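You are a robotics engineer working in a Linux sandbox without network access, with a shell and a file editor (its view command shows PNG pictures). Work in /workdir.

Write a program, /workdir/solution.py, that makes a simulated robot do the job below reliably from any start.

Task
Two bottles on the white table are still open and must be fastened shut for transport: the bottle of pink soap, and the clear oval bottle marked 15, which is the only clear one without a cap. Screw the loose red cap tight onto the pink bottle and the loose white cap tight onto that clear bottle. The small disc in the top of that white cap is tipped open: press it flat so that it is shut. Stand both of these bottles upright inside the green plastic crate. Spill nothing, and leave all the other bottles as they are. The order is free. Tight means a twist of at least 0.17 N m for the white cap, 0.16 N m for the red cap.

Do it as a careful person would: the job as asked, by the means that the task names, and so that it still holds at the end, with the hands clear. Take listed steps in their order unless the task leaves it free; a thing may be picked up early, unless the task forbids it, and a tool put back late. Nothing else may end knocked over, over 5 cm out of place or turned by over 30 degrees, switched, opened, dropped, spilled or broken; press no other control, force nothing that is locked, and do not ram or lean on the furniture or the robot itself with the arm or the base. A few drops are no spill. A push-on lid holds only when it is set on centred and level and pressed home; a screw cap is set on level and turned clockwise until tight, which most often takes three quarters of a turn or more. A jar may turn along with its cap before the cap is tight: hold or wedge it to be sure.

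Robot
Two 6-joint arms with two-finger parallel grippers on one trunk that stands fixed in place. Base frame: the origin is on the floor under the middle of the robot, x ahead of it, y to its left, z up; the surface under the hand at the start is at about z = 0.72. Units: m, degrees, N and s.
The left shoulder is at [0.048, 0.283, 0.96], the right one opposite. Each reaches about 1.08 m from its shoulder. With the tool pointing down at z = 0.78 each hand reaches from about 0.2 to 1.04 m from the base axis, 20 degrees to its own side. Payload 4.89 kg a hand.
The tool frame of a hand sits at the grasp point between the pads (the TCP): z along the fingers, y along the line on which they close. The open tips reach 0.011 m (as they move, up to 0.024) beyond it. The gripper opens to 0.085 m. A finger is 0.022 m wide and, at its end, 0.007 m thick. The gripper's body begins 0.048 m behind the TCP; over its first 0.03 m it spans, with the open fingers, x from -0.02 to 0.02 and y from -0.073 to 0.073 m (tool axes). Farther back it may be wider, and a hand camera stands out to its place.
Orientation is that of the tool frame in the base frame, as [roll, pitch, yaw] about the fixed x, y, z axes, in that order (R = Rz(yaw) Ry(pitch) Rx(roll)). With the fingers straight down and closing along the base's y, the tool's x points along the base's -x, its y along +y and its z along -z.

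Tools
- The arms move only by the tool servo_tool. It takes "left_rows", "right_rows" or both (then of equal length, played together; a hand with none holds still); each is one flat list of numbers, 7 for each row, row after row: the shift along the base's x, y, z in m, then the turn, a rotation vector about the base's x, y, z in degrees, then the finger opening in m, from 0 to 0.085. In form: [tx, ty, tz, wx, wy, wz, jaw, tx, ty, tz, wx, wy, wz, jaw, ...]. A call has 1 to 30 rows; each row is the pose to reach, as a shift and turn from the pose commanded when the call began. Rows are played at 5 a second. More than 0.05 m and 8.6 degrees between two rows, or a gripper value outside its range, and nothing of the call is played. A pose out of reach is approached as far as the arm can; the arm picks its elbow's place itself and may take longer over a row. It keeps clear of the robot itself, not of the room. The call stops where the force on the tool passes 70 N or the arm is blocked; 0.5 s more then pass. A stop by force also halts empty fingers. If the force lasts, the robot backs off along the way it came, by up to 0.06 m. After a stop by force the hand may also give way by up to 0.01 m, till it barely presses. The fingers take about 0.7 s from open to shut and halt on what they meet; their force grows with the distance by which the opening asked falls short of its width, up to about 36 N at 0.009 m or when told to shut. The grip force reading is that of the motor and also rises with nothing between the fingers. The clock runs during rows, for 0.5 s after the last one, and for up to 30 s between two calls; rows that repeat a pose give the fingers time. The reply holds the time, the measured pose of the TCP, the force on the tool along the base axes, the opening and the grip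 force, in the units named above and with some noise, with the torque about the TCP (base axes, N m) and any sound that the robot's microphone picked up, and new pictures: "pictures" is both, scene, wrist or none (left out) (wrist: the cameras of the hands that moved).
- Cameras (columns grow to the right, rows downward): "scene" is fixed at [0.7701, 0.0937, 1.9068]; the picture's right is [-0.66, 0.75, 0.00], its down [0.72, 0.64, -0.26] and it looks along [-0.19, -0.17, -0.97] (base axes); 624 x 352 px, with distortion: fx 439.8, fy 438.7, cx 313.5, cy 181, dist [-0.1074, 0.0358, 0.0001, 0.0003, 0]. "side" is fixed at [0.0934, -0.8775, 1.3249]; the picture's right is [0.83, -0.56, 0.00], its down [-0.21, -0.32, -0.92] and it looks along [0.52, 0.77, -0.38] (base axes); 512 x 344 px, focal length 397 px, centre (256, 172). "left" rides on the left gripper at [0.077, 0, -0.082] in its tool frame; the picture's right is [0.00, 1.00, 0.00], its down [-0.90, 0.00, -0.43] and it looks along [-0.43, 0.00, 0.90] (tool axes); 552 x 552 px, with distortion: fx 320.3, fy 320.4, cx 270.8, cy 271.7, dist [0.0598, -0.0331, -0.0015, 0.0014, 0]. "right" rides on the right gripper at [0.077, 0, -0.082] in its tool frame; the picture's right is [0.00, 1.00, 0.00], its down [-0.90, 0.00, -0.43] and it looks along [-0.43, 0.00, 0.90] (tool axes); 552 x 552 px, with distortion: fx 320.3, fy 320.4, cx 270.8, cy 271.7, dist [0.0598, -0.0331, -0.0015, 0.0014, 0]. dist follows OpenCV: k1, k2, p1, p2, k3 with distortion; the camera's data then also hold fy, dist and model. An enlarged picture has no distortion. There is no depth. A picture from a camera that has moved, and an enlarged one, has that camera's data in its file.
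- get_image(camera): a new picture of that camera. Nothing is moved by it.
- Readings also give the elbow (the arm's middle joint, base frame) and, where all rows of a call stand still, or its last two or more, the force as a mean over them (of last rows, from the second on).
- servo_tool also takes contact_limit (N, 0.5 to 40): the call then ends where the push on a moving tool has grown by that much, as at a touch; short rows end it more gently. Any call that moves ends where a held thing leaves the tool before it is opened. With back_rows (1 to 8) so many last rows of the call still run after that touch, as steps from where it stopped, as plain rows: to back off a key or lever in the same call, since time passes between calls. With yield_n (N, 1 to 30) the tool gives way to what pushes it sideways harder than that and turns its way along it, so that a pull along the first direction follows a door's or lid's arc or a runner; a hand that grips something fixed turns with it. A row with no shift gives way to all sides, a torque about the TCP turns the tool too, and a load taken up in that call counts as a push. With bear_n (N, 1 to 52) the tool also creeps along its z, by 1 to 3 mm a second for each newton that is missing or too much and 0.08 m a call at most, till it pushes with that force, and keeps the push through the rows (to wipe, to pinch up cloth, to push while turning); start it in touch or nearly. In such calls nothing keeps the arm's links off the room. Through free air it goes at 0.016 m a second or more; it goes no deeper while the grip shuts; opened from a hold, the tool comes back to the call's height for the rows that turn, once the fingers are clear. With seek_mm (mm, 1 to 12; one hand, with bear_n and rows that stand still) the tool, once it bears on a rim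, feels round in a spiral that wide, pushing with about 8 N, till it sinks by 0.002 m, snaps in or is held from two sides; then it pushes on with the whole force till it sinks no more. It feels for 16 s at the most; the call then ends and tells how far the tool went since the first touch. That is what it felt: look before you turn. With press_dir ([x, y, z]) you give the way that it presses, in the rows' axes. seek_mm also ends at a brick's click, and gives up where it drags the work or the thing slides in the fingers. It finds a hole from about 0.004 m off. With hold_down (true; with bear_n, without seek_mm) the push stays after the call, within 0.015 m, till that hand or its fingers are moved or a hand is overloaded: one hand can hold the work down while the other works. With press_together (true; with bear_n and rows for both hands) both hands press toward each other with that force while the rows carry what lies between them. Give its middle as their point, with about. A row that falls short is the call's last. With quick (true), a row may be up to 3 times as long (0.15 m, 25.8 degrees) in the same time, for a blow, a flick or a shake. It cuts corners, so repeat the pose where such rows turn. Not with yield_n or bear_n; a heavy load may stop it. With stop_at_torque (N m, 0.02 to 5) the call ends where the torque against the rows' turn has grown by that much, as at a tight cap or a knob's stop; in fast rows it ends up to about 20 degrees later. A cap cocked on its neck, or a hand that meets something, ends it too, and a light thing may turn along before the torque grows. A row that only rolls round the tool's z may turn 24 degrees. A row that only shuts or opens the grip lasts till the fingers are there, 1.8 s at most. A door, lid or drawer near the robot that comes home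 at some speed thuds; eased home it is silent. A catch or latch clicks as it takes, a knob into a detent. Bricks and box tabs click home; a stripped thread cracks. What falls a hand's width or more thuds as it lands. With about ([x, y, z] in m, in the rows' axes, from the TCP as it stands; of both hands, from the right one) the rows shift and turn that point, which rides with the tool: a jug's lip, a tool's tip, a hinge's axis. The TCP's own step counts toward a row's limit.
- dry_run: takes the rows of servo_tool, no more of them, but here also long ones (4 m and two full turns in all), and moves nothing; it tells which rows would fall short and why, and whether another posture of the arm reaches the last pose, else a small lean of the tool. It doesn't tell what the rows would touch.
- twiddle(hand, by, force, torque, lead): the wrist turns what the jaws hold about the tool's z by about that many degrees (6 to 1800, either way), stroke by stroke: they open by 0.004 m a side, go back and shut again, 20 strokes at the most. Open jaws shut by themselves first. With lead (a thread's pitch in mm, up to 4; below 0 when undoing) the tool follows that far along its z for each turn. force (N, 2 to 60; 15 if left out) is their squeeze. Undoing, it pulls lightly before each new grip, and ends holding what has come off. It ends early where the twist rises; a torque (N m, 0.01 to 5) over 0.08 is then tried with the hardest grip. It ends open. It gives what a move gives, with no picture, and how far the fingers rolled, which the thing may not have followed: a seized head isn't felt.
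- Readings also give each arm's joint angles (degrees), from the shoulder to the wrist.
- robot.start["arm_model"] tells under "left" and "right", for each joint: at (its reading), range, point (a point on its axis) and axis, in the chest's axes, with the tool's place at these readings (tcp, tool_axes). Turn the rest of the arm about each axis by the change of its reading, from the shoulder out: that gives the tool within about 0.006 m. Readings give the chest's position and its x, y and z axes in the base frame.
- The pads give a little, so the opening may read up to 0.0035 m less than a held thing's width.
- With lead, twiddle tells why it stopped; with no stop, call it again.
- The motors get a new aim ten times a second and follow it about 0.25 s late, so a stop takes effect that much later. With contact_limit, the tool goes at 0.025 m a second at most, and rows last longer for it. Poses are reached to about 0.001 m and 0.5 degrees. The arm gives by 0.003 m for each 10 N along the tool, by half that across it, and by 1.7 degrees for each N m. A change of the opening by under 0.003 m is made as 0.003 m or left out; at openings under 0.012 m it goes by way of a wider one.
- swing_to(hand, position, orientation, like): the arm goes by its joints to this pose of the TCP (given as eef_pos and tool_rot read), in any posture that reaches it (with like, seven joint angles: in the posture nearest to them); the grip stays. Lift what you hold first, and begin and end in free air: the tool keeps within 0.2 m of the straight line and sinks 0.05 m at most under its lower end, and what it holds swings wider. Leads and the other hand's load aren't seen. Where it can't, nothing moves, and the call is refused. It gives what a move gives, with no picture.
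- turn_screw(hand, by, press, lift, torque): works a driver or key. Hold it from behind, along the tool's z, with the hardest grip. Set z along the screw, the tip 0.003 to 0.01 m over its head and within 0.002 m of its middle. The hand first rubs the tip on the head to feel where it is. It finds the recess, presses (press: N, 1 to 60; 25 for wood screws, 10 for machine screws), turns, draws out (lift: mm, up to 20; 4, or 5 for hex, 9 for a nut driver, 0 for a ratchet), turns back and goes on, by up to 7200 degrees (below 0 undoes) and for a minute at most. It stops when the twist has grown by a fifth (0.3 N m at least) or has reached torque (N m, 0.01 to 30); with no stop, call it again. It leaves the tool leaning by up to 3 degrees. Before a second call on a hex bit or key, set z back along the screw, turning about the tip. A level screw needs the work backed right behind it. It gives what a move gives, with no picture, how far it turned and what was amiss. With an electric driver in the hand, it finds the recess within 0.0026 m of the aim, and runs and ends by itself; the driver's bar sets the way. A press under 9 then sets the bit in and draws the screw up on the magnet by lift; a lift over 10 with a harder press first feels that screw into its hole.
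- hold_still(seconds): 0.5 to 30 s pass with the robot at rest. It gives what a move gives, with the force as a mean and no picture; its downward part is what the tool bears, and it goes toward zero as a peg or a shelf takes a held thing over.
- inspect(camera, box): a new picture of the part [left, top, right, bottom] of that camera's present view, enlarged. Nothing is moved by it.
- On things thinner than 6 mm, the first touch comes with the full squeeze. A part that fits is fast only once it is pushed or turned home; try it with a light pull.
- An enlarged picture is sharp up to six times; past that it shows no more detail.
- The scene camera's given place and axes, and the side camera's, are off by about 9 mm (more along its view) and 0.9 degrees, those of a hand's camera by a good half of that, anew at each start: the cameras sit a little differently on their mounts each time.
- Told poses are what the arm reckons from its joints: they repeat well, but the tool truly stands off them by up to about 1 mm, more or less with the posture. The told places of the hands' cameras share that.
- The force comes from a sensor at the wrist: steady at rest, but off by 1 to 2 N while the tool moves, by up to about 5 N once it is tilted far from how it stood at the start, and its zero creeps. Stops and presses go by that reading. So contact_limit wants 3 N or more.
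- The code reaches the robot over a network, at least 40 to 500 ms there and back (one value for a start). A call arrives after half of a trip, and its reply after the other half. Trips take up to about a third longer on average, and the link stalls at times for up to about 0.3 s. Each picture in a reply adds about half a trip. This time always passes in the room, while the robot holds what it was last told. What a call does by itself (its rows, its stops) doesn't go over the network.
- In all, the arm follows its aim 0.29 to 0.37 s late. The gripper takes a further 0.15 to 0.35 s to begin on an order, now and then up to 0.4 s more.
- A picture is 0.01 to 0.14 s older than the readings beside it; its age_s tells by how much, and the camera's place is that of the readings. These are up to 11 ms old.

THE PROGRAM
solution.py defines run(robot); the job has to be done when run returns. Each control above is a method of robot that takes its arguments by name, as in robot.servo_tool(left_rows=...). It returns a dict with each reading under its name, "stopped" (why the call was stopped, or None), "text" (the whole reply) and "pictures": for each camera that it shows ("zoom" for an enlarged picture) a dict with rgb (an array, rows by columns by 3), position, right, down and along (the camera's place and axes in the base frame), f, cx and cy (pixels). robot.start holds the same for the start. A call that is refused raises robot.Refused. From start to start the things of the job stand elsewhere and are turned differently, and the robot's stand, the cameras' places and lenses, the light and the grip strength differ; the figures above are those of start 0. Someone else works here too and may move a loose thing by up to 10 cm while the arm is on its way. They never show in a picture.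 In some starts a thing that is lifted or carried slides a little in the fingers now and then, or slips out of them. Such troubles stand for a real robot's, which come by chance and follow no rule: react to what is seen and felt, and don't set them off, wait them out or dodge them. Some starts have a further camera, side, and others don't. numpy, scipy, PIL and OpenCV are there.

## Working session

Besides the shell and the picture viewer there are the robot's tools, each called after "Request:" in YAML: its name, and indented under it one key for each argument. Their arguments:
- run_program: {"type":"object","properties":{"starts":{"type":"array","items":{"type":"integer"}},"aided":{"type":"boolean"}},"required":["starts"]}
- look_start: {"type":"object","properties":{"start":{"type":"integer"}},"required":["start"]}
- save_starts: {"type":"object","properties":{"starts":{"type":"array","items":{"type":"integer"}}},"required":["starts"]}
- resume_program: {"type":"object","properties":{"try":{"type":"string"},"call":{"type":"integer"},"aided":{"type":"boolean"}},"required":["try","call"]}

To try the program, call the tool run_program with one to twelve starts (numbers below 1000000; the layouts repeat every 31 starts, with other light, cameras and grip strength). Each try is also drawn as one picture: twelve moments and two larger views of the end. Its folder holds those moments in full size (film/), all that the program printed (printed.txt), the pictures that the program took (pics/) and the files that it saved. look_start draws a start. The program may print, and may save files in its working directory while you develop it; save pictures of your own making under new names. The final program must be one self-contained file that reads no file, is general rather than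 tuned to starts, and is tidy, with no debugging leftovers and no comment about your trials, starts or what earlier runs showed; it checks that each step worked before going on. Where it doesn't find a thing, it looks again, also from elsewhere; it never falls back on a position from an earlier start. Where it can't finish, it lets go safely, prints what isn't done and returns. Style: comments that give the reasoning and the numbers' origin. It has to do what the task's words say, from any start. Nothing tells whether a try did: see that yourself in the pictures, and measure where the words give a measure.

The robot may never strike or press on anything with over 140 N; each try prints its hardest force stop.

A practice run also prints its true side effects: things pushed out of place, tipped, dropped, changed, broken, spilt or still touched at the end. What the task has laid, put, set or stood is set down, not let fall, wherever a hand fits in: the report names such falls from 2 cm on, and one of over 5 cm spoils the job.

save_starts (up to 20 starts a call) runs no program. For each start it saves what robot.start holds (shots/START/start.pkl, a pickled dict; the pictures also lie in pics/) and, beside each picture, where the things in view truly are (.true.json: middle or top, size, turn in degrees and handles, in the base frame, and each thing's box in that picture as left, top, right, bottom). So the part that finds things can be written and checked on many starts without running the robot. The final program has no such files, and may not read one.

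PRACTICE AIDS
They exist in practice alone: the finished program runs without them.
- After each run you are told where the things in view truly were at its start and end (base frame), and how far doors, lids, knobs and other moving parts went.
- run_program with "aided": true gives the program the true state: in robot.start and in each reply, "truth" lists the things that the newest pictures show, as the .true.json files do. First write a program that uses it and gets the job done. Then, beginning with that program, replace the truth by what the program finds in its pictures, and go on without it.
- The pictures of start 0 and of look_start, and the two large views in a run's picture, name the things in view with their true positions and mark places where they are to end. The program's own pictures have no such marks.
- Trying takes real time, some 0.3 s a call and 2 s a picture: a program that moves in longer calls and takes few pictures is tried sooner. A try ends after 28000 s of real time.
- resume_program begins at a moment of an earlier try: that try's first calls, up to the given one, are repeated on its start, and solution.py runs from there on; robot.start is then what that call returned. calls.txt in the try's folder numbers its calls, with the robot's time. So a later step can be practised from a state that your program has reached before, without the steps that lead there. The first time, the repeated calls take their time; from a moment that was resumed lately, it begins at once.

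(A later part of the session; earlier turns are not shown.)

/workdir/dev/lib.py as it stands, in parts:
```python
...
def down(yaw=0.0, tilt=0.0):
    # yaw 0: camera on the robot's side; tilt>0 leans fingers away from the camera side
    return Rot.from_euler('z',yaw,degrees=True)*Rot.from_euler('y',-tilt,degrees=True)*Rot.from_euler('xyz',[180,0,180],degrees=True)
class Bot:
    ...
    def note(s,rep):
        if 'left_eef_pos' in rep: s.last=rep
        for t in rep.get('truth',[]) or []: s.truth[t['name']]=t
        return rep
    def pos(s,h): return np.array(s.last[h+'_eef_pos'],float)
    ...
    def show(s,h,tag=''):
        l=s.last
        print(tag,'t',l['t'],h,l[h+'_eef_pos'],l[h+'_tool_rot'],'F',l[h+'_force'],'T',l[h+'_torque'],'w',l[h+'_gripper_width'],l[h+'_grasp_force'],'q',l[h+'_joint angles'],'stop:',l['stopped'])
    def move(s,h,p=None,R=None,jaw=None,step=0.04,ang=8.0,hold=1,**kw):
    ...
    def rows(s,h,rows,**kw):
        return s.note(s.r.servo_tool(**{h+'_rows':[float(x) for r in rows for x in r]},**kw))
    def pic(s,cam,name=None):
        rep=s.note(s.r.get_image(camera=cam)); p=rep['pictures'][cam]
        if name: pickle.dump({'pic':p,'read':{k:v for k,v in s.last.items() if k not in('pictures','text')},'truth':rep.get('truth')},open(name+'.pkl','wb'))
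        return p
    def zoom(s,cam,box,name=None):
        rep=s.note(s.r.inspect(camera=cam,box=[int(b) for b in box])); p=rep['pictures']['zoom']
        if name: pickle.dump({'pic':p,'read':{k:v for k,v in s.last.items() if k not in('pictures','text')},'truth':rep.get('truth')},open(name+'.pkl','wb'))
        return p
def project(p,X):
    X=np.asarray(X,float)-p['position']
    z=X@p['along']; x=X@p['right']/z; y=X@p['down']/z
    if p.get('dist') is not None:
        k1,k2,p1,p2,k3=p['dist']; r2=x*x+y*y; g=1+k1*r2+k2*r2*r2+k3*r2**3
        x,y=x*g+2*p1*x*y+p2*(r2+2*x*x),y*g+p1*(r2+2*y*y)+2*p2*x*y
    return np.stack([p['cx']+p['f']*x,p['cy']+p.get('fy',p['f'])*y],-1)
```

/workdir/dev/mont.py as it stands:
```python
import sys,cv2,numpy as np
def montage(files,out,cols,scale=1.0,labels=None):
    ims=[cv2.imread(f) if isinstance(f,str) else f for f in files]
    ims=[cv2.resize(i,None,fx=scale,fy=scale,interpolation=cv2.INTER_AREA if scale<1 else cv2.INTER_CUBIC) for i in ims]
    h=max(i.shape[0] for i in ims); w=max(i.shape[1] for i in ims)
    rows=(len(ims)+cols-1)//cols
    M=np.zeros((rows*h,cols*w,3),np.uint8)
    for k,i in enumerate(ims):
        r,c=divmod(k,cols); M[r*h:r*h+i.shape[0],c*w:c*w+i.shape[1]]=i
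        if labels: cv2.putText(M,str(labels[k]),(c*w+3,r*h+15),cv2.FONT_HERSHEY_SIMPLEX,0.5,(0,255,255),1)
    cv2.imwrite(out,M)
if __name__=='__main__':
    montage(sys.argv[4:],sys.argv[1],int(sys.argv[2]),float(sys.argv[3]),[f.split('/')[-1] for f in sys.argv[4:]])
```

```bash
cd /workdir; d=$(ls -d runs/* | tail -1); echo $d; sed 's/ q \[.*\] stop/ stop/' $d/printed.txt | cut -c1-260;  python3 dev/mont.py dev/m1.png 3 0.9 $(ls $d/pics/*.png | grep -v "000_\|side")
```

```text
runs/008_start1
 t 7.0 left [0.5, 0.2203, 0.79] [179.9, -0.1, -179.9] F [0.3, 0.1, 0.1] T [-0.01, 0.05, 0.0] w 0.0 26.6 stop: None
touch t 9.9 left [0.5004, 0.2205, 0.773] [180.0, -0.1, -179.9] F [-0.2, 0.0, 0.3] T [0.01, -0.01, 0.0] w 0.0 26.3 stop: stopped in row 11 (left hand): the force on the tool changed by as much as was asked; the commanded pose now lies on the row's line, as far 
    [('oil b', [0.654, 0.41, 0.797], -9.0, 0), ('first', [0.5, 0.22, 0.745], 15.8, None), ('white', [0.5, 0.22, 0.731], -90.0, 0)]
press 5 t 12.1 left [0.5003, 0.2198, 0.771] [180.0, -0.1, -179.9] F [-0.4, -0.7, 3.5] T [0.0, 0.0, 0.0] w 0.0 27.0 stop: None
["left joints allow a turn about the tool's z of: [180.0, -160.0]"]
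    [('oil b', [0.654, 0.41, 0.797], -9.0, 0), ('first', [0.5, 0.22, 0.746], 2.1, None), ('white', [0.5, 0.22, 0.731], -90.0, 0)]
press 10 t 14.1 left [0.5003, 0.2197, 0.7708] [179.9, -0.1, -179.9] F [-1.7, 0.5, 8.8] T [-0.01, 0.05, -0.02] w 0.0 27.2 stop: None
["left joints allow a turn about the tool's z of: [180.0, -160.0]"]
    [('oil b', [0.654, 0.41, 0.797], -9.0, 0), ('first', [0.5, 0.22, 0.746], 0.6, None), ('white', [0.5, 0.22, 0.731], -90.0, 0)]
press 20 t 16.1 left [0.5004, 0.2196, 0.7706] [179.9, 0.0, -179.9] F [-3.9, 0.9, 19.3] T [0.03, 0.13, 0.0] w 0.0 26.6 stop: None
["left joints allow a turn about the tool's z of: [180.0, -160.0]"]
    [('oil b', [0.654, 0.41, 0.797], -9.0, 0), ('first', [0.5, 0.22, 0.746], -0.0, None), ('white', [0.5, 0.22, 0.731], -90.0, 0)]
press 30 t 18.1 left [0.5004, 0.2197, 0.7705] [180.0, 0.1, -179.9] F [-4.3, 0.4, 29.3] T [0.04, 0.12, -0.01] w 0.0 27.0 stop: None
["left joints allow a turn about the tool's z of: [180.0, -160.0]"]
    [('oil b', [0.654, 0.41, 0.797], -9.0, 0), ('first', [0.5, 0.22, 0.746], -0.0, None), ('white', [0.5, 0.22, 0.731], -90.0, 0)]
press 40 t 20.1 left [0.5005, 0.2199, 0.7704] [180.0, 0.1, -179.9] F [-6.5, 1.0, 40.3] T [0.05, 0.23, 0.0] w 0.0 27.1 stop: None
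["left joints allow a turn about the tool's z of: [180.0, -160.0]"]
    [('oil b', [0.654, 0.41, 0.797], -9.0, 0), ('first', [0.5, 0.22, 0.746], -0.0, None), ('white', [0.5, 0.22, 0.731], -90.0, 0)]
    [('oil b', [0.654, 0.41, 0.797], -9.0, 0), ('first', [0.5, 0.22, 0.746], -0.0, None), ('white', [0.5, 0.22, 0.731], -90.0, 0)]
 t 30.5 left [0.4993, 0.2195, 0.7523] [-180.0, -0.2, -45.0] F [-0.3, 0.2, 1.1] T [-0.02, -0.03, -0.01] w 0.0505 0.0 stop: None
grip t 33.1 left [0.4993, 0.2195, 0.7523] [-180.0, -0.2, -45.0] F [-0.3, 0.2, 1.1] T [-0.03, -0.03, -0.01] w 0.0257 36.5 stop: None
    [('oil b', [0.654, 0.41, 0.797], -9.0, 0), ('first', [0.5, 0.22, 0.943], 0.0, None), ('white', [0.5, 0.22, 0.929], -90.0, 0)]
 t 40.1 left [0.6543, 0.4098, 0.912] [-179.9, 0.0, -45.0] F [-0.2, 0.0, 0.0] T [0.01, -0.02, 0.0] w 0.0257 37.1 stop: None
    [('oil b', [0.654, 0.41, 0.797], -9.0, 0), ('first', [0.654, 0.41, 0.905], -0.0, None), ('white', [0.654, 0.41, 0.891], -90.0, 0)]
touch t 43.6 left [0.654, 0.41, 0.8926] [-179.9, 0.0, -45.0] F [-0.6, 0.4, 0.7] T [-0.04, -0.02, -0.01] w 0.0257 36.5 stop: stopped in row 12 (left hand): the force on the tool changed by as much as was asked; the commanded pose now lies on the row's line, as 
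    [('oil b', [0.654, 0.411, 0.797], -9.0, 0), ('first', [0.654, 0.41, 0.886], -0.0, None), ('white', [0.654, 0.41, 0.872], -90.0, 0)]
turn t 46.0 left [0.6544, 0.4102, 0.8921] [179.9, 0.1, -105.1] F [-1.4, 0.6, 8.9] T [-0.03, 0.14, 0.02] w 0.0257 36.5 stop: None
    [('oil b', [0.655, 0.411, 0.797], -15.0, 0), ('first', [0.655, 0.411, 0.885], -0.0, None), ('white', [0.655, 0.411, 0.871], -150.0, 0)]
turn t 48.2 left [0.6548, 0.41, 0.8918] [179.7, 0.0, -165.0] F [-0.5, 0.5, 7.3] T [-0.06, 0.09, 0.02] w 0.0257 36.9 stop: None
    [('oil b', [0.656, 0.41, 0.797], -20.0, 0), ('first', [0.656, 0.41, 0.885], 0.0, None), ('white', [0.656, 0.41, 0.871], 150.0, 0)]
turn t 50.4 left [0.6547, 0.4103, 0.8913] [179.5, 0.0, 135.0] F [0.5, 0.1, 8.8] T [-0.08, 0.15, 0.01] w 0.0257 36.7 stop: None
    [('oil b', [0.656, 0.41, 0.797], -22.0, 0), ('first', [0.655, 0.41, 0.884], 0.0, None), ('white', [0.655, 0.41, 0.87], 90.0, 0)]
turn t 52.6 left [0.6546, 0.4095, 0.8907] [179.6, -0.1, 74.9] F [-0.1, -0.4, 6.5] T [0.09, -0.02, 0.02] w 0.0257 36.9 stop: None
    [('oil b', [0.655, 0.409, 0.797], -27.0, 0), ('first', [0.655, 0.409, 0.884], 0.0, None), ('white', [0.655, 0.409, 0.87], 29.0, 0)]
turn t 54.8 left [0.6549, 0.409, 0.8902] [179.8, -0.1, 16.7] F [0.9, -0.6, 6.0] T [-0.07, -0.05, 0.01] w 0.0257 36.7 stop: None
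    [('oil b', [0.655, 0.408, 0.797], -29.0, 0), ('first', [0.655, 0.409, 0.884], 0.0, None), ('white', [0.655, 0.409, 0.869], -29.0, 0)]
regrip t 65.2 left [0.6541, 0.4102, 0.8888] [179.8, 0.2, -43.7] F [-0.1, 0.3, 0.1] T [-0.03, 0.03, -0.01] w 0.0257 36.9 stop: None
turn t 68.0 left [0.6542, 0.4099, 0.8882] [-179.8, 0.2, -103.6] F [-0.3, 0.5, 8.8] T [0.03, -0.04, 0.01] w 0.0257 36.9 stop: None
    [('oil b', [0.654, 0.409, 0.797], -33.0, 0), ('first', [0.654, 0.409, 0.883], 0.0, None), ('white', [0.654, 0.409, 0.869], -89.0, 0)]
turn t 70.2 left [0.6554, 0.4094, 0.8878] [-179.9, 0.1, -163.4] F [0.8, -1.2, 8.4] T [-0.2, -0.01, 0.01] w 0.0257 36.6 stop: None
    [('oil b', [0.655, 0.409, 0.797], -35.0, 0), ('first', [0.655, 0.409, 0.883], 0.0, None), ('white', [0.655, 0.409, 0.868], -148.0, 0)]
turn t 73.0 left [0.6543, 0.4091, 0.8877] [-179.9, 0.3, 136.3] F [0.4, -1.8, 6.8] T [-0.21, 0.16, 0.04] w 0.0257 36.6 stop: None
    [('oil b', [0.654, 0.41, 0.797], -60.0, 0), ('first', [0.654, 0.41, 0.882], 0.0, None), ('white', [0.654, 0.41, 0.868], 151.0, 0)]
turn t 75.2 left [0.655, 0.4094, 0.8876] [179.6, 0.2, 76.5] F [-0.2, -0.8, 8.8] T [-0.06, 0.16, 0.03] w 0.0257 36.8 stop: None
    [('oil b', [0.657, 0.41, 0.797], -119.0, 1), ('first', [0.656, 0.411, 0.882], 0.0, None), ('white', [0.656, 0.411, 0.868], 92.0, 1)]
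turn t 77.8 left [0.6545, 0.4093, 0.8875] [-179.9, 0.1, 16.7] F [-1.1, -0.2, 8.3] T [0.07, 0.15, 0.05] w 0.0257 36.6 stop: None
    [('oil b', [0.656, 0.409, 0.797], -179.0, 0), ('first', [0.656, 0.41, 0.882], 0.0, None), ('white', [0.656, 0.41, 0.868], 32.0, 0)]
regrip t 87.0 left [0.6543, 0.4097, 0.886] [179.9, 0.2, -43.5] F [0.2, 0.5, 0.5] T [-0.04, 0.01, -0.01] w 0.0251 36.6 stop: None
turn t 88.2 left [0.6548, 0.4093, 0.8862] [179.9, 0.0, -56.6] F [0.2, 0.2, 0.3] T [0.09, 0.02, -0.01] w 0.0251 37.0 stop: stopped in row 3 (left hand): the torque grew by the amount asked; the commanded pose is now the measured one
    [('oil b', [0.656, 0.408, 0.797], 168.0, 0), ('first', [0.656, 0.408, 0.882], 0.0, None), ('white', [0.656, 0.408, 0.868], 19.0, 0)]
    [('oil b', [0.656, 0.408, 0.797], 168.0, 0), ('first', [0.656, 0.408, 0.882], 0.0, None), ('white', [0.656, 0.408, 0.868], 19.0, 0)]
```

View /workdir/dev/m1.png

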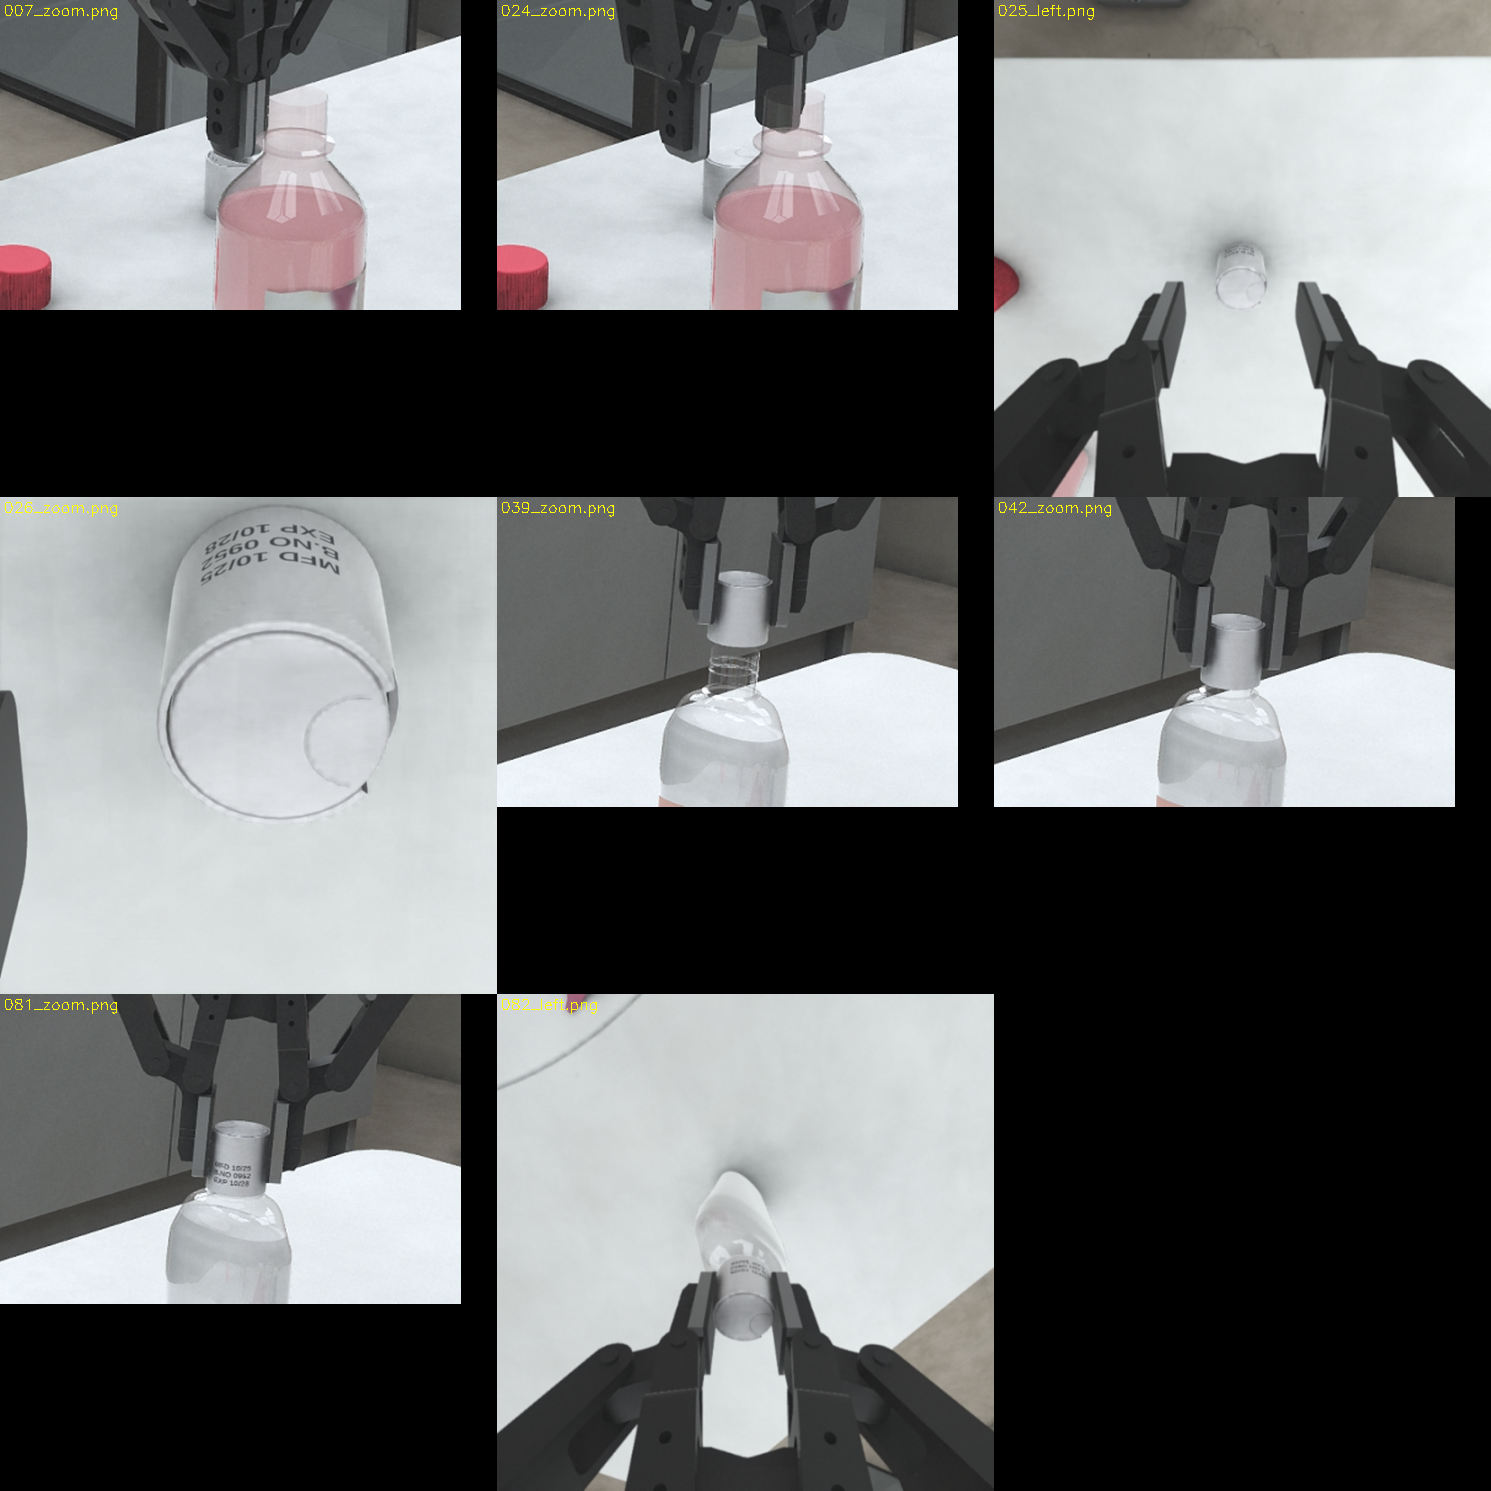

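```bash
cd /workdir; cat > dev/e6.py <<'E'
def run(robot):
    b=Bot(robot); T=b.truth
    h='left'; b.jaw[h]=0.0
    def tr(X=None,w=30):
        rep=b.note(robot.get_image(camera='side'))
        print('   ',[(t['name'][:5],t['centre'],t.get('yaw',t.get('now')),t.get('tilt')) for t in rep['truth'] if t['centre'][0]<0.8 and t['name'][:3] in('oil','whi','fir')])
        if X is not None:
            u=project(rep['pictures']['side'],X); b.zoom('side',[u[0]-w,u[1]-w*.7,u[0]+w,u[1]+w*.7])
    S=np.array([0.52,0.24,0.8]); z=b.pos(h)[2]
    b.move(h,b.pos(h)+[0,0,0.02],step=0.01); b.show(h,'lift')
    b.move(h,[S[0],S[1],z+0.02],down(123.4-28),step=0.02); b.show(h); tr()
    b.move(h,[S[0],S[1],z-0.01],step=0.002,contact_limit=4); b.show(h,'down'); tr()
    b.move(h,jaw=0.05,hold=2); b.move(h,b.pos(h)+[0,0,0.1]); tr()
    R=down(-40,60); ax=R.apply([0,0,1]); G=np.array([S[0],S[1],0.795])-0.006*np.array([np.cos(np.radians(-40)),np.sin(np.radians(-40)),0])
    b.move(h,G-0.1*ax+[0,0,0.12],R,jaw=0.085); b.show(h)
    b.move(h,G-0.08*ax,R); b.show(h); b.pic(h)
    b.move(h,G,R,step=0.015); b.show(h,'at'); tr(S+[0,0,0.05],80); b.pic(h)
    b.move(h,jaw=0.045,hold=2); b.move(h,jaw=0.0,hold=3); b.show(h,'held'); tr()
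    g='right'
    b.move(g,[S[0],S[1],1.0],down(150),jaw=0.05); b.show(g); b.pic(g)
    b.move(g,[S[0],S[1],0.888],down(150),step=0.02); b.show(g); tr(S+[0,0,0.05],80)
    b.move(g,jaw=0.0,hold=3); b.show(g,'grip'); b.show(h); tr()
    for k in range(24):
        rep=b.rows(g,[[0,0,0,0,0,-2.5*i,0] for i in range(1,5)]); b.show(g,'turn')
        print([l for l in rep['text'].split('\n') if not l.startswith(('left','right','chest','t:'))], rep['left_torque'], rep['left_gripper_width'])
        if k%2: tr()
    tr(S+[0,0,0.05],80)
E
cat dev/lib.py dev/e6.py > solution.py
```

```text
(no output)
```

Request:
resume_program:
  try: "runs/008_start1"
  call: 68
  aided: true

```text
start 1: the program ran to its end; ended at 164 s after 63 calls; force stops 1, the hardest at 73 N; side effects: oil/cap is still touched; picture: runs/009_start1/film.png
truly, at the start (base frame, m): pink soap bottle middle [0.676, 0.071, 0.792], turned 64.0 degrees; oil bottle middle [0.654, 0.41, 0.797], turned -9.0 degrees; first oil bottle press disc middle [0.5, 0.22, 0.745], turned to 22.0 degrees (shut 0.0, open 22.0); plastic crate middle [0.601, -0.344, 0.805], turned 177.0 degrees; white cap middle [0.5, 0.22, 0.731], turned -90.0 degrees; red cap middle [0.51, 0.08, 0.73], turned -90.0 degrees
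truly, at the end (base frame, m): pink soap bottle middle [0.676, 0.071, 0.792], turned 64.0 degrees; oil bottle middle [0.49, 0.21, 0.799], turned -83.0 degrees; first oil bottle press disc middle [0.48, 0.219, 0.883], turned to -0.0 degrees (shut 0.0, open 22.0); plastic crate middle [0.601, -0.344, 0.805], turned 177.0 degrees; white cap middle [0.482, 0.217, 0.869], turned 128.0 degrees; red cap middle [0.51, 0.08, 0.73], turned -90.0 degrees; maroon rag middle [0.867, 0.23, 0.731], its own corners [[0.827, 0.368, 0.721], [0.751, 0.143, 0.727], [0.926, 0.132, 0.724], [0.961, 0.28, 0.725]], 63% lying open
truly, parts that move: first oil bottle press disc turns from 0 (shut) to 22 (open) degrees: 22 at the start, -0 to 22 on the way, -0 at the end; near sanitiser bottle press disc turns from 0 (shut) to 22 (open) degrees: 14 at the start, 14 to 14 on the way, 14 at the end
, 65.5, 111.8, 93.0, 57.9] stop: None
['stops so far: 1, the hardest at 73 N'] [-0.05, 0.0, -0.2] 0.0
turn t 153.0 right [0.5023, 0.2271, 0.894] [179.6, 3.6, 159.3] F [-1.0, -1.8, -2.2] T [0.14, -0.16, 0.18] w 0.0251 37.3 q [46.8, 44.4, 0.0, 65.1, 111.3, 93.2, 67.5] stop: None
['stops so far: 1, the hardest at 73 N'] [-0.18, 0.02, -0.32] 0.0
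    [('oil b', [0.507, 0.226, 0.803], -30.0, 6), ('first', [0.499, 0.228, 0.887], -0.0, None), ('white', [0.5, 0.228, 0.873], -179.0, 6)]
turn t 154.8 right [0.5015, 0.2249, 0.8927] [177.7, 3.9, 150.6] F [-5.2, -11.5, -3.6] T [1.13, -0.71, 1.03] w 0.0251 37.0 q [46.7, 43.5, 0.0, 67.4, 114.1, 93.2, 76.0] stop: None
['stops so far: 1, the hardest at 73 N'] [-0.44, 0.21, -0.64] 0.0
turn t 156.4 right [0.4999, 0.2264, 0.8909] [178.3, 4.9, 140.5] F [-10.0, -5.9, -7.1] T [0.34, -1.37, 0.83] w 0.0251 37.2 q [47.4, 44.4, 0.0, 65.8, 112.1, 94.8, 86.7] stop: None
['stops so far: 1, the hardest at 73 N'] [-0.31, 0.38, -0.17] 0.0
    [('oil b', [0.507, 0.224, 0.8], -48.0, 8), ('first', [0.497, 0.229, 0.884], -0.0, None), ('white', [0.499, 0.228, 0.87], 163.0, 8)]
turn t 158.2 right [0.4973, 0.225, 0.8899] [176.7, 4.7, 131.7] F [-15.1, -13.5, -9.4] T [0.99, -2.05, 1.58] w 0.0251 36.7 q [47.5, 43.7, 0.0, 67.4, 113.9, 95.0, 95.5] stop: None
['stops so far: 1, the hardest at 73 N'] [-0.52, 0.61, -0.44] 0.0
turn t 159.8 right [0.4949, 0.2229, 0.8897] [175.7, 4.9, 122.8] F [-21.2, -15.5, -8.6] T [1.3, -2.82, 2.29] w 0.0251 37.1 q [47.8, 43.4, 0.0, 68.1, 114.4, 95.8, 104.7] stop: None
['stops so far: 1, the hardest at 73 N'] [-0.58, 0.68, -0.52] 0.0
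    [('oil b', [0.504, 0.221, 0.799], -66.0, 8), ('first', [0.493, 0.226, 0.883], -0.0, None), ('white', [0.495, 0.225, 0.869], 145.0, 9)]
turn t 161.6 right [0.4871, 0.2173, 0.8895] [176.0, 5.2, 114.1] F [-26.5, -15.8, -3.0] T [1.44, -3.82, 2.87] w 0.0251 36.9 q [48.1, 42.8, 0.0, 68.8, 113.2, 96.4, 113.8] stop: None
['stops so far: 1, the hardest at 73 N'] [-0.64, 0.79, -0.59] 0.0
turn t 163.2 right [0.4814, 0.2156, 0.8897] [175.5, 5.3, 105.9] F [-39.7, -23.4, -13.2] T [1.38, -4.47, 3.91] w 0.0251 37.2 q [48.5, 42.5, 0.0, 69.2, 112.6, 96.9, 122.4] stop: None
['stops so far: 1, the hardest at 73 N'] [-0.7, 0.94, -0.66] 0.0
    [('oil b', [0.49, 0.21, 0.799], -83.0, 9), ('first', [0.481, 0.219, 0.883], -0.0, None), ('white', [0.482, 0.217, 0.869], 128.0, 9)]
    [('oil b', [0.49, 0.21, 0.799], -83.0, 9), ('first', [0.481, 0.219, 0.883], -0.0, None), ('white', [0.482, 0.217, 0.869], 128.0, 9)]
```

```bash
cd /workdir; d=$(ls -d runs/* | tail -1); echo $d; sed 's/ q \[.*\] stop/ stop/' $d/printed.txt | cut -c1-230;  python3 dev/mont.py dev/m1.png 3 0.9 $(ls $d/pics/*.png | grep -v "000_\|side" | tail -6)
```

```text
runs/009_start1
lift t 90.7 left [0.6547, 0.4089, 0.9056] [179.8, -0.1, -56.1] F [0.1, 0.3, -1.8] T [-0.02, 0.03, -0.02] w 0.0251 36.3 stop: None
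 t 93.8 left [0.5205, 0.2405, 0.9063] [179.9, -0.1, -84.5] F [0.2, 0.6, -1.6] T [-0.08, 0.05, -0.02] w 0.0251 36.7 stop: None
    [('oil b', [0.521, 0.238, 0.818], 140.0, 0), ('first', [0.521, 0.239, 0.903], 0.0, None), ('white', [0.521, 0.239, 0.888], -9.0, 0)]
down t 97.4 left [0.5201, 0.2405, 0.8862] [179.9, -0.1, -84.4] F [0.2, -0.3, -1.0] T [0.05, 0.03, 0.0] w 0.0251 36.2 stop: stopped in row 14 (left hand): the force on the tool changed by as much as was asked; the commanded pose no
    [('oil b', [0.521, 0.238, 0.798], 140.0, 0), ('first', [0.52, 0.239, 0.883], 0.0, None), ('white', [0.52, 0.239, 0.868], -9.0, 0)]
    [('oil b', [0.521, 0.238, 0.797], 140.0, 0), ('first', [0.521, 0.238, 0.882], 0.0, None), ('white', [0.521, 0.238, 0.868], -9.0, 0)]
 t 105.2 left [0.4646, 0.2864, 0.9697] [-159.8, 48.6, -177.3] F [0.9, 1.0, -0.2] T [-0.02, 0.05, -0.19] w 0.0851 0.1 stop: None
 t 106.2 left [0.4646, 0.2863, 0.9697] [-159.8, 48.6, -177.2] F [1.1, 1.1, -0.2] T [-0.04, 0.07, -0.22] w 0.0851 0.2 stop: None
at t 107.4 left [0.4647, 0.2864, 0.9687] [-159.8, 48.6, -177.2] F [0.8, 1.2, -0.4] T [-0.05, 0.03, -0.22] w 0.0851 0.1 stop: None
    [('oil b', [0.521, 0.238, 0.797], 140.0, 0), ('first', [0.521, 0.238, 0.882], 0.0, None), ('white', [0.521, 0.238, 0.868], -9.0, 0)]
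held t 112.4 left [0.4647, 0.2864, 0.9687] [-159.8, 48.6, -177.2] F [0.9, 1.4, -0.1] T [-0.05, 0.06, -0.23] w 0.0 30.0 stop: None
    [('oil b', [0.521, 0.238, 0.797], 140.0, 0), ('first', [0.521, 0.238, 0.882], 0.0, None), ('white', [0.521, 0.238, 0.868], -9.0, 0)]
 t 117.4 right [0.5198, 0.2397, 0.9994] [-179.9, -0.2, -29.9] F [-0.2, -0.3, 0.2] T [0.03, -0.03, 0.0] w 0.0505 0.0 stop: None
 t 119.8 right [0.5201, 0.2398, 0.8888] [180.0, 0.3, -30.0] F [-0.4, 0.0, 0.5] T [0.02, -0.03, 0.0] w 0.0502 0.1 stop: None
    [('oil b', [0.521, 0.238, 0.797], 140.0, 0), ('first', [0.521, 0.238, 0.882], 0.0, None), ('white', [0.521, 0.238, 0.868], -9.0, 0)]
grip t 122.4 right [0.5201, 0.2398, 0.889] [180.0, 0.3, -30.0] F [-0.2, -0.3, 0.7] T [0.04, 0.0, -0.01] w 0.0257 36.7 stop: None
 t 122.4 left [0.4647, 0.2862, 0.9688] [-159.8, 48.6, -177.2] F [0.6, 1.3, -0.3] T [-0.06, 0.02, -0.22] w 0.0 30.2 stop: None
    [('oil b', [0.522, 0.238, 0.797], 140.0, 0), ('first', [0.522, 0.239, 0.882], 0.0, None), ('white', [0.522, 0.239, 0.868], -9.0, 0)]
turn t 124.2 right [0.52, 0.24, 0.889] [-179.9, 0.4, -39.9] F [-0.2, 0.0, 0.6] T [0.03, -0.01, 0.0] w 0.0257 36.6 stop: None
[] [-0.05, 0.05, -0.23] 0.0
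turn t 125.8 right [0.5198, 0.24, 0.889] [179.9, 0.4, -50.0] F [-0.2, 0.1, 0.7] T [0.02, -0.01, -0.01] w 0.0257 36.5 stop: None
[] [-0.04, 0.04, -0.22] 0.0
    [('oil b', [0.52, 0.238, 0.797], 120.0, 0), ('first', [0.521, 0.238, 0.882], 0.0, None), ('white', [0.521, 0.238, 0.868], -29.0, 1)]
turn t 127.6 right [0.5202, 0.2399, 0.889] [180.0, 0.5, -59.9] F [-0.3, 0.2, 0.8] T [0.02, -0.07, 0.02] w 0.0257 36.7 stop: None
[] [-0.06, 0.08, -0.25] 0.0
turn t 129.2 right [0.5201, 0.24, 0.889] [179.9, 0.4, -69.9] F [-0.3, 0.3, 0.7] T [-0.02, -0.05, -0.01] w 0.0257 37.3 stop: None
[] [-0.06, 0.03, -0.22] 0.0
    [('oil b', [0.52, 0.238, 0.797], 100.0, 1), ('first', [0.52, 0.238, 0.882], 0.0, None), ('white', [0.52, 0.238, 0.868], -49.0, 1)]
turn t 131.0 right [0.5201, 0.2401, 0.889] [-180.0, 0.5, -80.0] F [0.1, -0.2, 0.1] T [0.06, -0.02, -0.01] w 0.0257 36.7 stop: None
[] [-0.07, 0.05, -0.25] 0.0
turn t 132.6 right [0.5199, 0.2402, 0.889] [179.8, 0.4, -90.2] F [-0.3, 0.5, 0.4] T [-0.04, -0.03, 0.0] w 0.0257 36.8 stop: None
[] [-0.06, 0.04, -0.23] 0.0
    [('oil b', [0.518, 0.238, 0.797], 80.0, 1), ('first', [0.519, 0.238, 0.882], 0.0, None), ('white', [0.519, 0.238, 0.868], -69.0, 1)]
turn t 134.4 right [0.5199, 0.2403, 0.889] [179.9, 0.4, -100.1] F [0.0, 0.5, 0.4] T [-0.04, 0.0, 0.0] w 0.0257 36.6 stop: None
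[] [-0.06, 0.06, -0.25] 0.0
turn t 136.0 right [0.52, 0.2393, 0.8891] [179.9, 0.8, -109.7] F [-1.9, -3.7, 2.2] T [0.32, -0.16, 0.31] w 0.0257 37.2 stop: None
[] [-0.02, 0.02, -0.2] 0.0
    [('oil b', [0.518, 0.238, 0.797], 61.0, 1), ('first', [0.518, 0.237, 0.882], 0.0, None), ('white', [0.518, 0.237, 0.868], -89.0, 1)]
turn t 137.8 right [0.5182, 0.2372, 0.8896] [-179.8, 2.1, -117.9] F [-10.2, -15.6, 3.6] T [1.01, -0.64, 1.18] w 0.0257 36.5 stop: None
[] [0.09, -0.17, -0.02] 0.0
turn t 139.4 right [0.5159, 0.2352, 0.89] [180.0, 3.5, -126.4] F [-18.5, -25.1, 4.6] T [1.5, -1.44, 1.94] w 0.0257 36.7 stop: None
[] [0.2, -0.2, 0.14] 0.0
    [('oil b', [0.516, 0.237, 0.798], 44.0, 3), ('first', [0.514, 0.233, 0.883], -0.0, None), ('white', [0.514, 0.234, 0.869], -105.0, 3)]
turn t 141.2 right [0.5111, 0.2317, 0.8903] [179.7, 4.2, -135.3] F [-25.9, -30.7, 8.5] T [2.23, -2.14, 2.56] w 0.0257 37.2 stop: None
[] [0.13, -0.46, 0.22] 0.0
turn t 142.8 right [0.5051, 0.2287, 0.8902] [179.2, 3.6, -144.2] F [-36.9, -38.2, 0.5] T [2.73, -2.64, 3.27] w 0.0251 36.8 stop: None
[] [0.11, -0.45, 0.25] 0.0
    [('oil b', [0.508, 0.233, 0.799], 27.0, 6), ('first', [0.502, 0.227, 0.883], -0.0, None), ('white', [0.503, 0.228, 0.869], -122.0, 6)]
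turn t 144.6 right [0.5035, 0.2276, 0.8915] [-179.6, 3.7, -151.5] F [-1.0, -2.6, -3.9] T [0.07, -0.1, 0.16] w 0.0251 36.5 stop: stopped in row 4 (left hand): the force on the tool passed its limit at 73 N (the readings are from af
['stops so far: 1, the hardest at 73 N', 'stopped in row 4 (left hand): the force on the tool passed its limit at 73 N (the readings are from after the stop) (hand on the other arm); the commanded pose is now the measured one'] [0
turn t 146.2 right [0.4994, 0.2275, 0.8926] [-179.9, 5.0, -159.8] F [-11.1, -5.9, -3.7] T [0.3, -0.83, 0.75] w 0.0251 36.5 stop: None
['stops so far: 1, the hardest at 73 N'] [-0.03, -0.1, -0.02] 0.0
    [('oil b', [0.507, 0.23, 0.801], 11.0, 7), ('first', [0.496, 0.227, 0.886], -0.0, None), ('white', [0.498, 0.227, 0.872], -138.0, 7)]
turn t 148.0 right [0.4969, 0.2272, 0.8905] [-179.5, 5.5, -168.9] F [-16.7, -6.1, -7.6] T [0.04, -1.27, 1.08] w 0.0251 37.2 stop: None
['stops so far: 1, the hardest at 73 N'] [-0.05, -0.36, 0.07] 0.0003
turn t 149.6 right [0.501, 0.2263, 0.8909] [179.9, 4.1, 179.8] F [-5.1, -6.8, -7.1] T [0.11, -0.49, 0.35] w 0.0251 36.7 stop: None
['stops so far: 1, the hardest at 73 N'] [-0.03, -0.16, -0.09] 0.0003
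    [('oil b', [0.507, 0.227, 0.8], -9.0, 6), ('first', [0.497, 0.227, 0.884], -0.0, None), ('white', [0.499, 0.227, 0.87], -158.0, 7)]
turn t 151.4 right [0.503, 0.2266, 0.894] [179.8, 3.6, 168.7] F [0.4, -1.6, -2.1] T [0.03, 0.01, -0.06] w 0.0251 36.6 stop: None
['stops so far: 1, the hardest at 73 N'] [-0.05, 0.0, -0.2] 0.0
turn t 153.0 right [0.5023, 0.2271, 0.894] [179.6, 3.6, 159.3] F [-1.0, -1.8, -2.2] T [0.14, -0.16, 0.18] w 0.0251 37.3 stop: None
['stops so far: 1, the hardest at 73 N'] [-0.18, 0.02, -0.32] 0.0
    [('oil b', [0.507, 0.226, 0.803], -30.0, 6), ('first', [0.499, 0.228, 0.887], -0.0, None), ('white', [0.5, 0.228, 0.873], -179.0, 6)]
turn t 154.8 right [0.5015, 0.2249, 0.8927] [177.7, 3.9, 150.6] F [-5.2, -11.5, -3.6] T [1.13, -0.71, 1.03] w 0.0251 37.0 stop: None
['stops so far: 1, the hardest at 73 N'] [-0.44, 0.21, -0.64] 0.0
turn t 156.4 right [0.4999, 0.2264, 0.8909] [178.3, 4.9, 140.5] F [-10.0, -5.9, -7.1] T [0.34, -1.37, 0.83] w 0.0251 37.2 stop: None
['stops so far: 1, the hardest at 73 N'] [-0.31, 0.38, -0.17] 0.0
    [('oil b', [0.507, 0.224, 0.8], -48.0, 8), ('first', [0.497, 0.229, 0.884], -0.0, None), ('white', [0.499, 0.228, 0.87], 163.0, 8)]
turn t 158.2 right [0.4973, 0.225, 0.8899] [176.7, 4.7, 131.7] F [-15.1, -13.5, -9.4] T [0.99, -2.05, 1.58] w 0.0251 36.7 stop: None
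['stops so far: 1, the hardest at 73 N'] [-0.52, 0.61, -0.44] 0.0
turn t 159.8 right [0.4949, 0.2229, 0.8897] [175.7, 4.9, 122.8] F [-21.2, -15.5, -8.6] T [1.3, -2.82, 2.29] w 0.0251 37.1 stop: None
['stops so far: 1, the hardest at 73 N'] [-0.58, 0.68, -0.52] 0.0
    [('oil b', [0.504, 0.221, 0.799], -66.0, 8), ('first', [0.493, 0.226, 0.883], -0.0, None), ('white', [0.495, 0.225, 0.869], 145.0, 9)]
turn t 161.6 right [0.4871, 0.2173, 0.8895] [176.0, 5.2, 114.1] F [-26.5, -15.8, -3.0] T [1.44, -3.82, 2.87] w 0.0251 36.9 stop: None
['stops so far: 1, the hardest at 73 N'] [-0.64, 0.79, -0.59] 0.0
turn t 163.2 right [0.4814, 0.2156, 0.8897] [175.5, 5.3, 105.9] F [-39.7, -23.4, -13.2] T [1.38, -4.47, 3.91] w 0.0251 37.2 stop: None
['stops so far: 1, the hardest at 73 N'] [-0.7, 0.94, -0.66] 0.0
    [('oil b', [0.49, 0.21, 0.799], -83.0, 9), ('first', [0.481, 0.219, 0.883], -0.0, None), ('white', [0.482, 0.217, 0.869], 128.0, 9)]
    [('oil b', [0.49, 0.21, 0.799], -83.0, 9), ('first', [0.481, 0.219, 0.883], -0.0, None), ('white', [0.482, 0.217, 0.869], 128.0, 9)]
```

View /workdir/dev/m1.png

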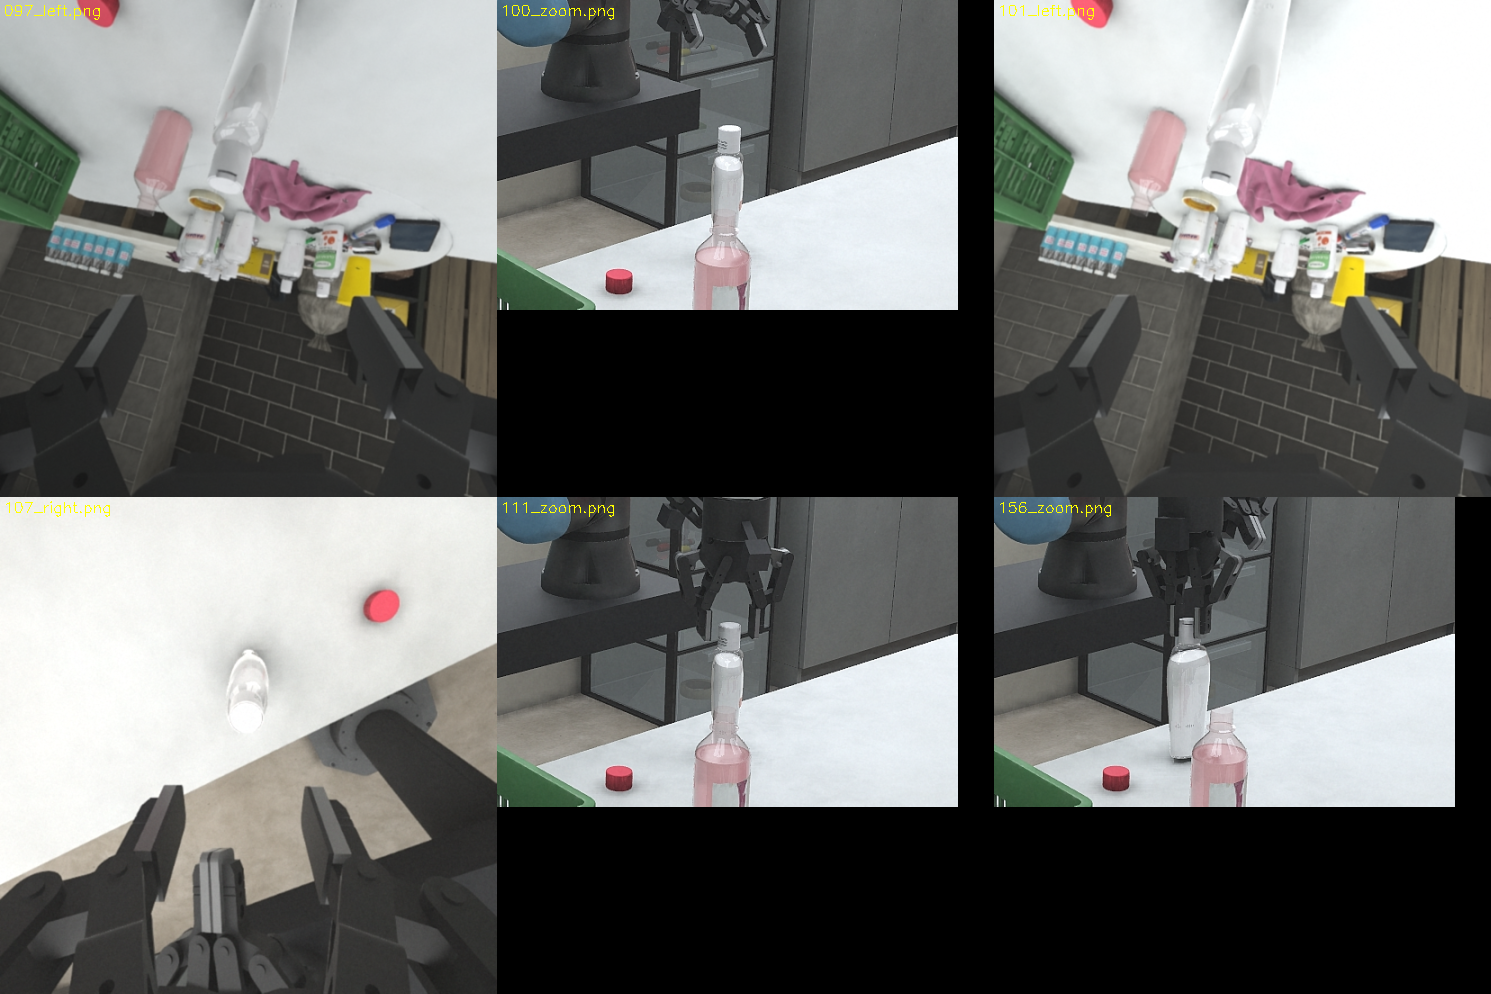

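```bash
cd /workdir; sed -n 7,9p runs/009_start1/printed.txt | cut -c1-300; cat > dev/kin.py <<'E'
import sys; sys.path.insert(0,'dev')
from lib import *
def ik(side,P,R,flip=1):
    sg=-1 if side=='left' else 1
    S=np.array([0.06,-0.42*sg,0.96]); M=R.as_matrix(); z=M[:,2]
    W=P-0.242*z; d=(W-S)[:2]; D=np.linalg.norm(d)
    if D<0.135: return None
    th=np.arctan2(d[1],d[0])-sg*np.arcsin(0.134/D)
    u=np.array([np.cos(th),np.sin(th),0]); n=np.array([-u[1],u[0],0])
    a=np.cross(z,n)*flip; a/=np.linalg.norm(a); V=W-0.1*a
    r=(V-S)@u; h=V[2]-S[2]; L=np.hypot(r,h)
    c=(L*L-0.4285**2-0.392**2)/(2*0.4285*0.392)
    if abs(c)>1: return None
    el=np.arccos(c); sh=np.pi/2-np.arctan2(h,r)-np.arctan2(0.392*np.sin(el),0.4285+0.392*np.cos(el))
    roll=np.arctan2(np.cross(-a,M[:,0])@-z,-a@M[:,0])
    w1=np.degrees(sh+el)+np.degrees(np.arctan2(a[2],a@u))
    return np.round([np.degrees(th)*sg,np.degrees(sh),np.degrees(el),w1,np.degrees(np.arccos(z@n)),-sg*np.degrees(roll)],1),V.round(3),W.round(3)
if __name__=='__main__':
    print(ik('left',np.array([0.503,0.2475,1.1948]),down(0)))
    print(ik('right',np.array([0.5363,-0.163,1.1631]),down(0)))
    print(ik('left',np.array([0.4647,0.2864,0.9687]),Rot.from_euler('xyz',[-159.8,48.6,-177.2],degrees=True)))
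    for S in ([0.52,0.24],[0.6,0.15],[0.65,0.1],[0.5,0.05]):
        for az in (-120,-90,-65,-40,-15,10):
            print(S,az,ik('left',np.array([*S,0.795]),down(az,60)))
E
python3 dev/kin.py
```

```text
 t 105.2 left [0.4646, 0.2864, 0.9697] [-159.8, 48.6, -177.3] F [0.9, 1.0, -0.2] T [-0.02, 0.05, -0.19] w 0.0851 0.1 q [-20.1, -14.1, 0.0, 158.9, 187.3, 57.4, -13.5] stop: None
 t 106.2 left [0.4646, 0.2863, 0.9697] [-159.8, 48.6, -177.2] F [1.1, 1.1, -0.2] T [-0.04, 0.07, -0.22] w 0.0851 0.2 q [-20.1, -14.1, 0.0, 158.8, 187.3, 57.4, -13.5] stop: None
at t 107.4 left [0.4647, 0.2864, 0.9687] [-159.8, 48.6, -177.2] F [0.8, 1.2, -0.4] T [-0.05, 0.03, -0.22] w 0.0851 0.1 q [-20.1, -13.8, 0.0, 158.9, 187.7, 57.4, -13.5] stop: None
(array([ 4.9, -4.4, 87.1, 82.7, 90. ,  4.9]), array([0.403, 0.256, 1.437]), array([0.503, 0.247, 1.437]))
(array([14. ,  4.4, 83. , 87.4, 90. , 14. ]), array([ 0.439, -0.187,  1.405]), array([ 0.536, -0.163,  1.405]))
(array([-20.1, -12.6, 159.1, 189. , 122.6, -13.5]), array([0.221, 0.336, 1.051]), array([0.29 , 0.362, 1.119]))
[0.52, 0.24] -120 (array([ -13.9,   35.8,  107.6,   93.2,  128.6, -152.5]), array([0.563, 0.406, 0.993]), array([0.625, 0.422, 0.916]))
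[0.52, 0.24] -90 (array([ -20.6,   29.6,  128.9,  127.1,  144.2, -126.9]), array([0.44 , 0.42 , 0.968]), array([0.52 , 0.45 , 0.916]))
[0.52, 0.24] -65 (array([-22.7,  37.3, 144.6, 185.9, 149.9, -85.4]), array([0.339, 0.391, 0.909]), array([0.431, 0.43 , 0.916]))
[0.52, 0.24] -40 (array([-17.7,  54.2, 148.2, 245.2, 137. , -38.3]), array([0.29 , 0.352, 0.848]), array([0.359, 0.375, 0.916]))
[0.52, 0.24] -15 (array([ -1.8,  57.9, 146.4, 263.2, 104.5,  -8.6]), array([0.266, 0.293, 0.83 ]), array([0.318, 0.294, 0.916]))
[0.52, 0.24] 10 (array([ 16.8,  53.9, 140.2, 251.2,  67. ,  14.2]), array([0.262, 0.219, 0.832]), array([0.314, 0.204, 0.916]))
[0.6, 0.15] -120 (array([  -4.1,   43.6,   92.9,   92.4,  135.8, -143.5]), array([0.633, 0.326, 0.986]), array([0.705, 0.332, 0.916]))
[0.6, 0.15] -90 (array([  -7.9,   38.4,  117. ,  142.1,  149.1, -105.5]), array([0.504, 0.346, 0.939]), array([0.6  , 0.36 , 0.916]))
[0.6, 0.15] -65 (array([ -6.9,  45.9, 127.9, 202. , 145.4, -56.9]), array([0.424, 0.329, 0.869]), array([0.511, 0.34 , 0.916]))
[0.6, 0.15] -40 (array([  0.2,  51.3, 130.8, 235.2, 123.7, -22.6]), array([0.379, 0.285, 0.836]), array([0.439, 0.285, 0.916]))
[0.6, 0.15] -15 (array([ 13. ,  52.4, 129.3, 241.8,  91.7,  -1. ]), array([0.349, 0.216, 0.829]), array([0.398, 0.204, 0.916]))
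[0.6, 0.15] 10 (array([ 25.4,  51.9, 122.6, 229.2,  59.9,  19.5]), array([0.341, 0.138, 0.834]), array([0.394, 0.114, 0.916]))
[0.65, 0.1] -120 (array([   0.4,   49.3,   81.9,   90.7,  138.8, -138.7]), array([0.679, 0.282, 0.981]), array([0.755, 0.282, 0.916]))
[0.65, 0.1] -90 (array([ -2.3,  44.1, 107.4, 147.5, 149.9, -94.6]), array([0.55 , 0.306, 0.923]), array([0.65 , 0.31 , 0.916]))
[0.65, 0.1] -65 (array([ -0.5,  49.5, 116.7, 202. , 142. , -47.6]), array([0.48 , 0.289, 0.858]), array([0.561, 0.29 , 0.916]))
[0.65, 0.1] -40 (array([  6.7,  52.3, 120.1, 227.7, 118.4, -18.2]), array([0.433, 0.241, 0.834]), array([0.489, 0.235, 0.916]))
[0.65, 0.1] -15 (array([ 17.9,  53.1, 118.4, 231.5,  87.5,   1.4]), array([0.4  , 0.17 , 0.829]), array([0.448, 0.154, 0.916]))
[0.65, 0.1] 10 (array([ 28.1,  53.7, 111.3, 218.7,  57.7,  21.4]), array([0.391, 0.091, 0.835]), array([0.444, 0.064, 0.916]))
[0.5, 0.05] -120 (array([   5.6,   37.5,  108.6,  110.6,  142.1, -132.2]), array([0.524, 0.24 , 0.974]), array([0.605, 0.232, 0.916]))
[0.5, 0.05] -90 (array([  3.4,  39.6, 129.2, 174.7, 149.8, -83.2]), array([0.401, 0.265, 0.906]), array([0.5  , 0.26 , 0.916]))
[0.5, 0.05] -65 (array([  7.3,  49.3, 134.6, 226.7, 137.1, -38.4]), array([0.339, 0.249, 0.848]), array([0.411, 0.24 , 0.916]))
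[0.5, 0.05] -40 (array([ 18.6,  52.8, 135.2, 246.1, 108.4, -11.1]), array([0.289, 0.202, 0.831]), array([0.339, 0.185, 0.916]))
[0.5, 0.05] -15 (array([ 33.2,  52.3, 130.5, 241.5,  74.3,   9.3]), array([0.254, 0.133, 0.831]), array([0.298, 0.104, 0.916]))
[0.5, 0.05] 10 (array([ 43.5,  50.4, 122.4, 218.6,  45.9,  34. ]), array([0.243, 0.062, 0.844]), array([0.294, 0.014, 0.916]))
```

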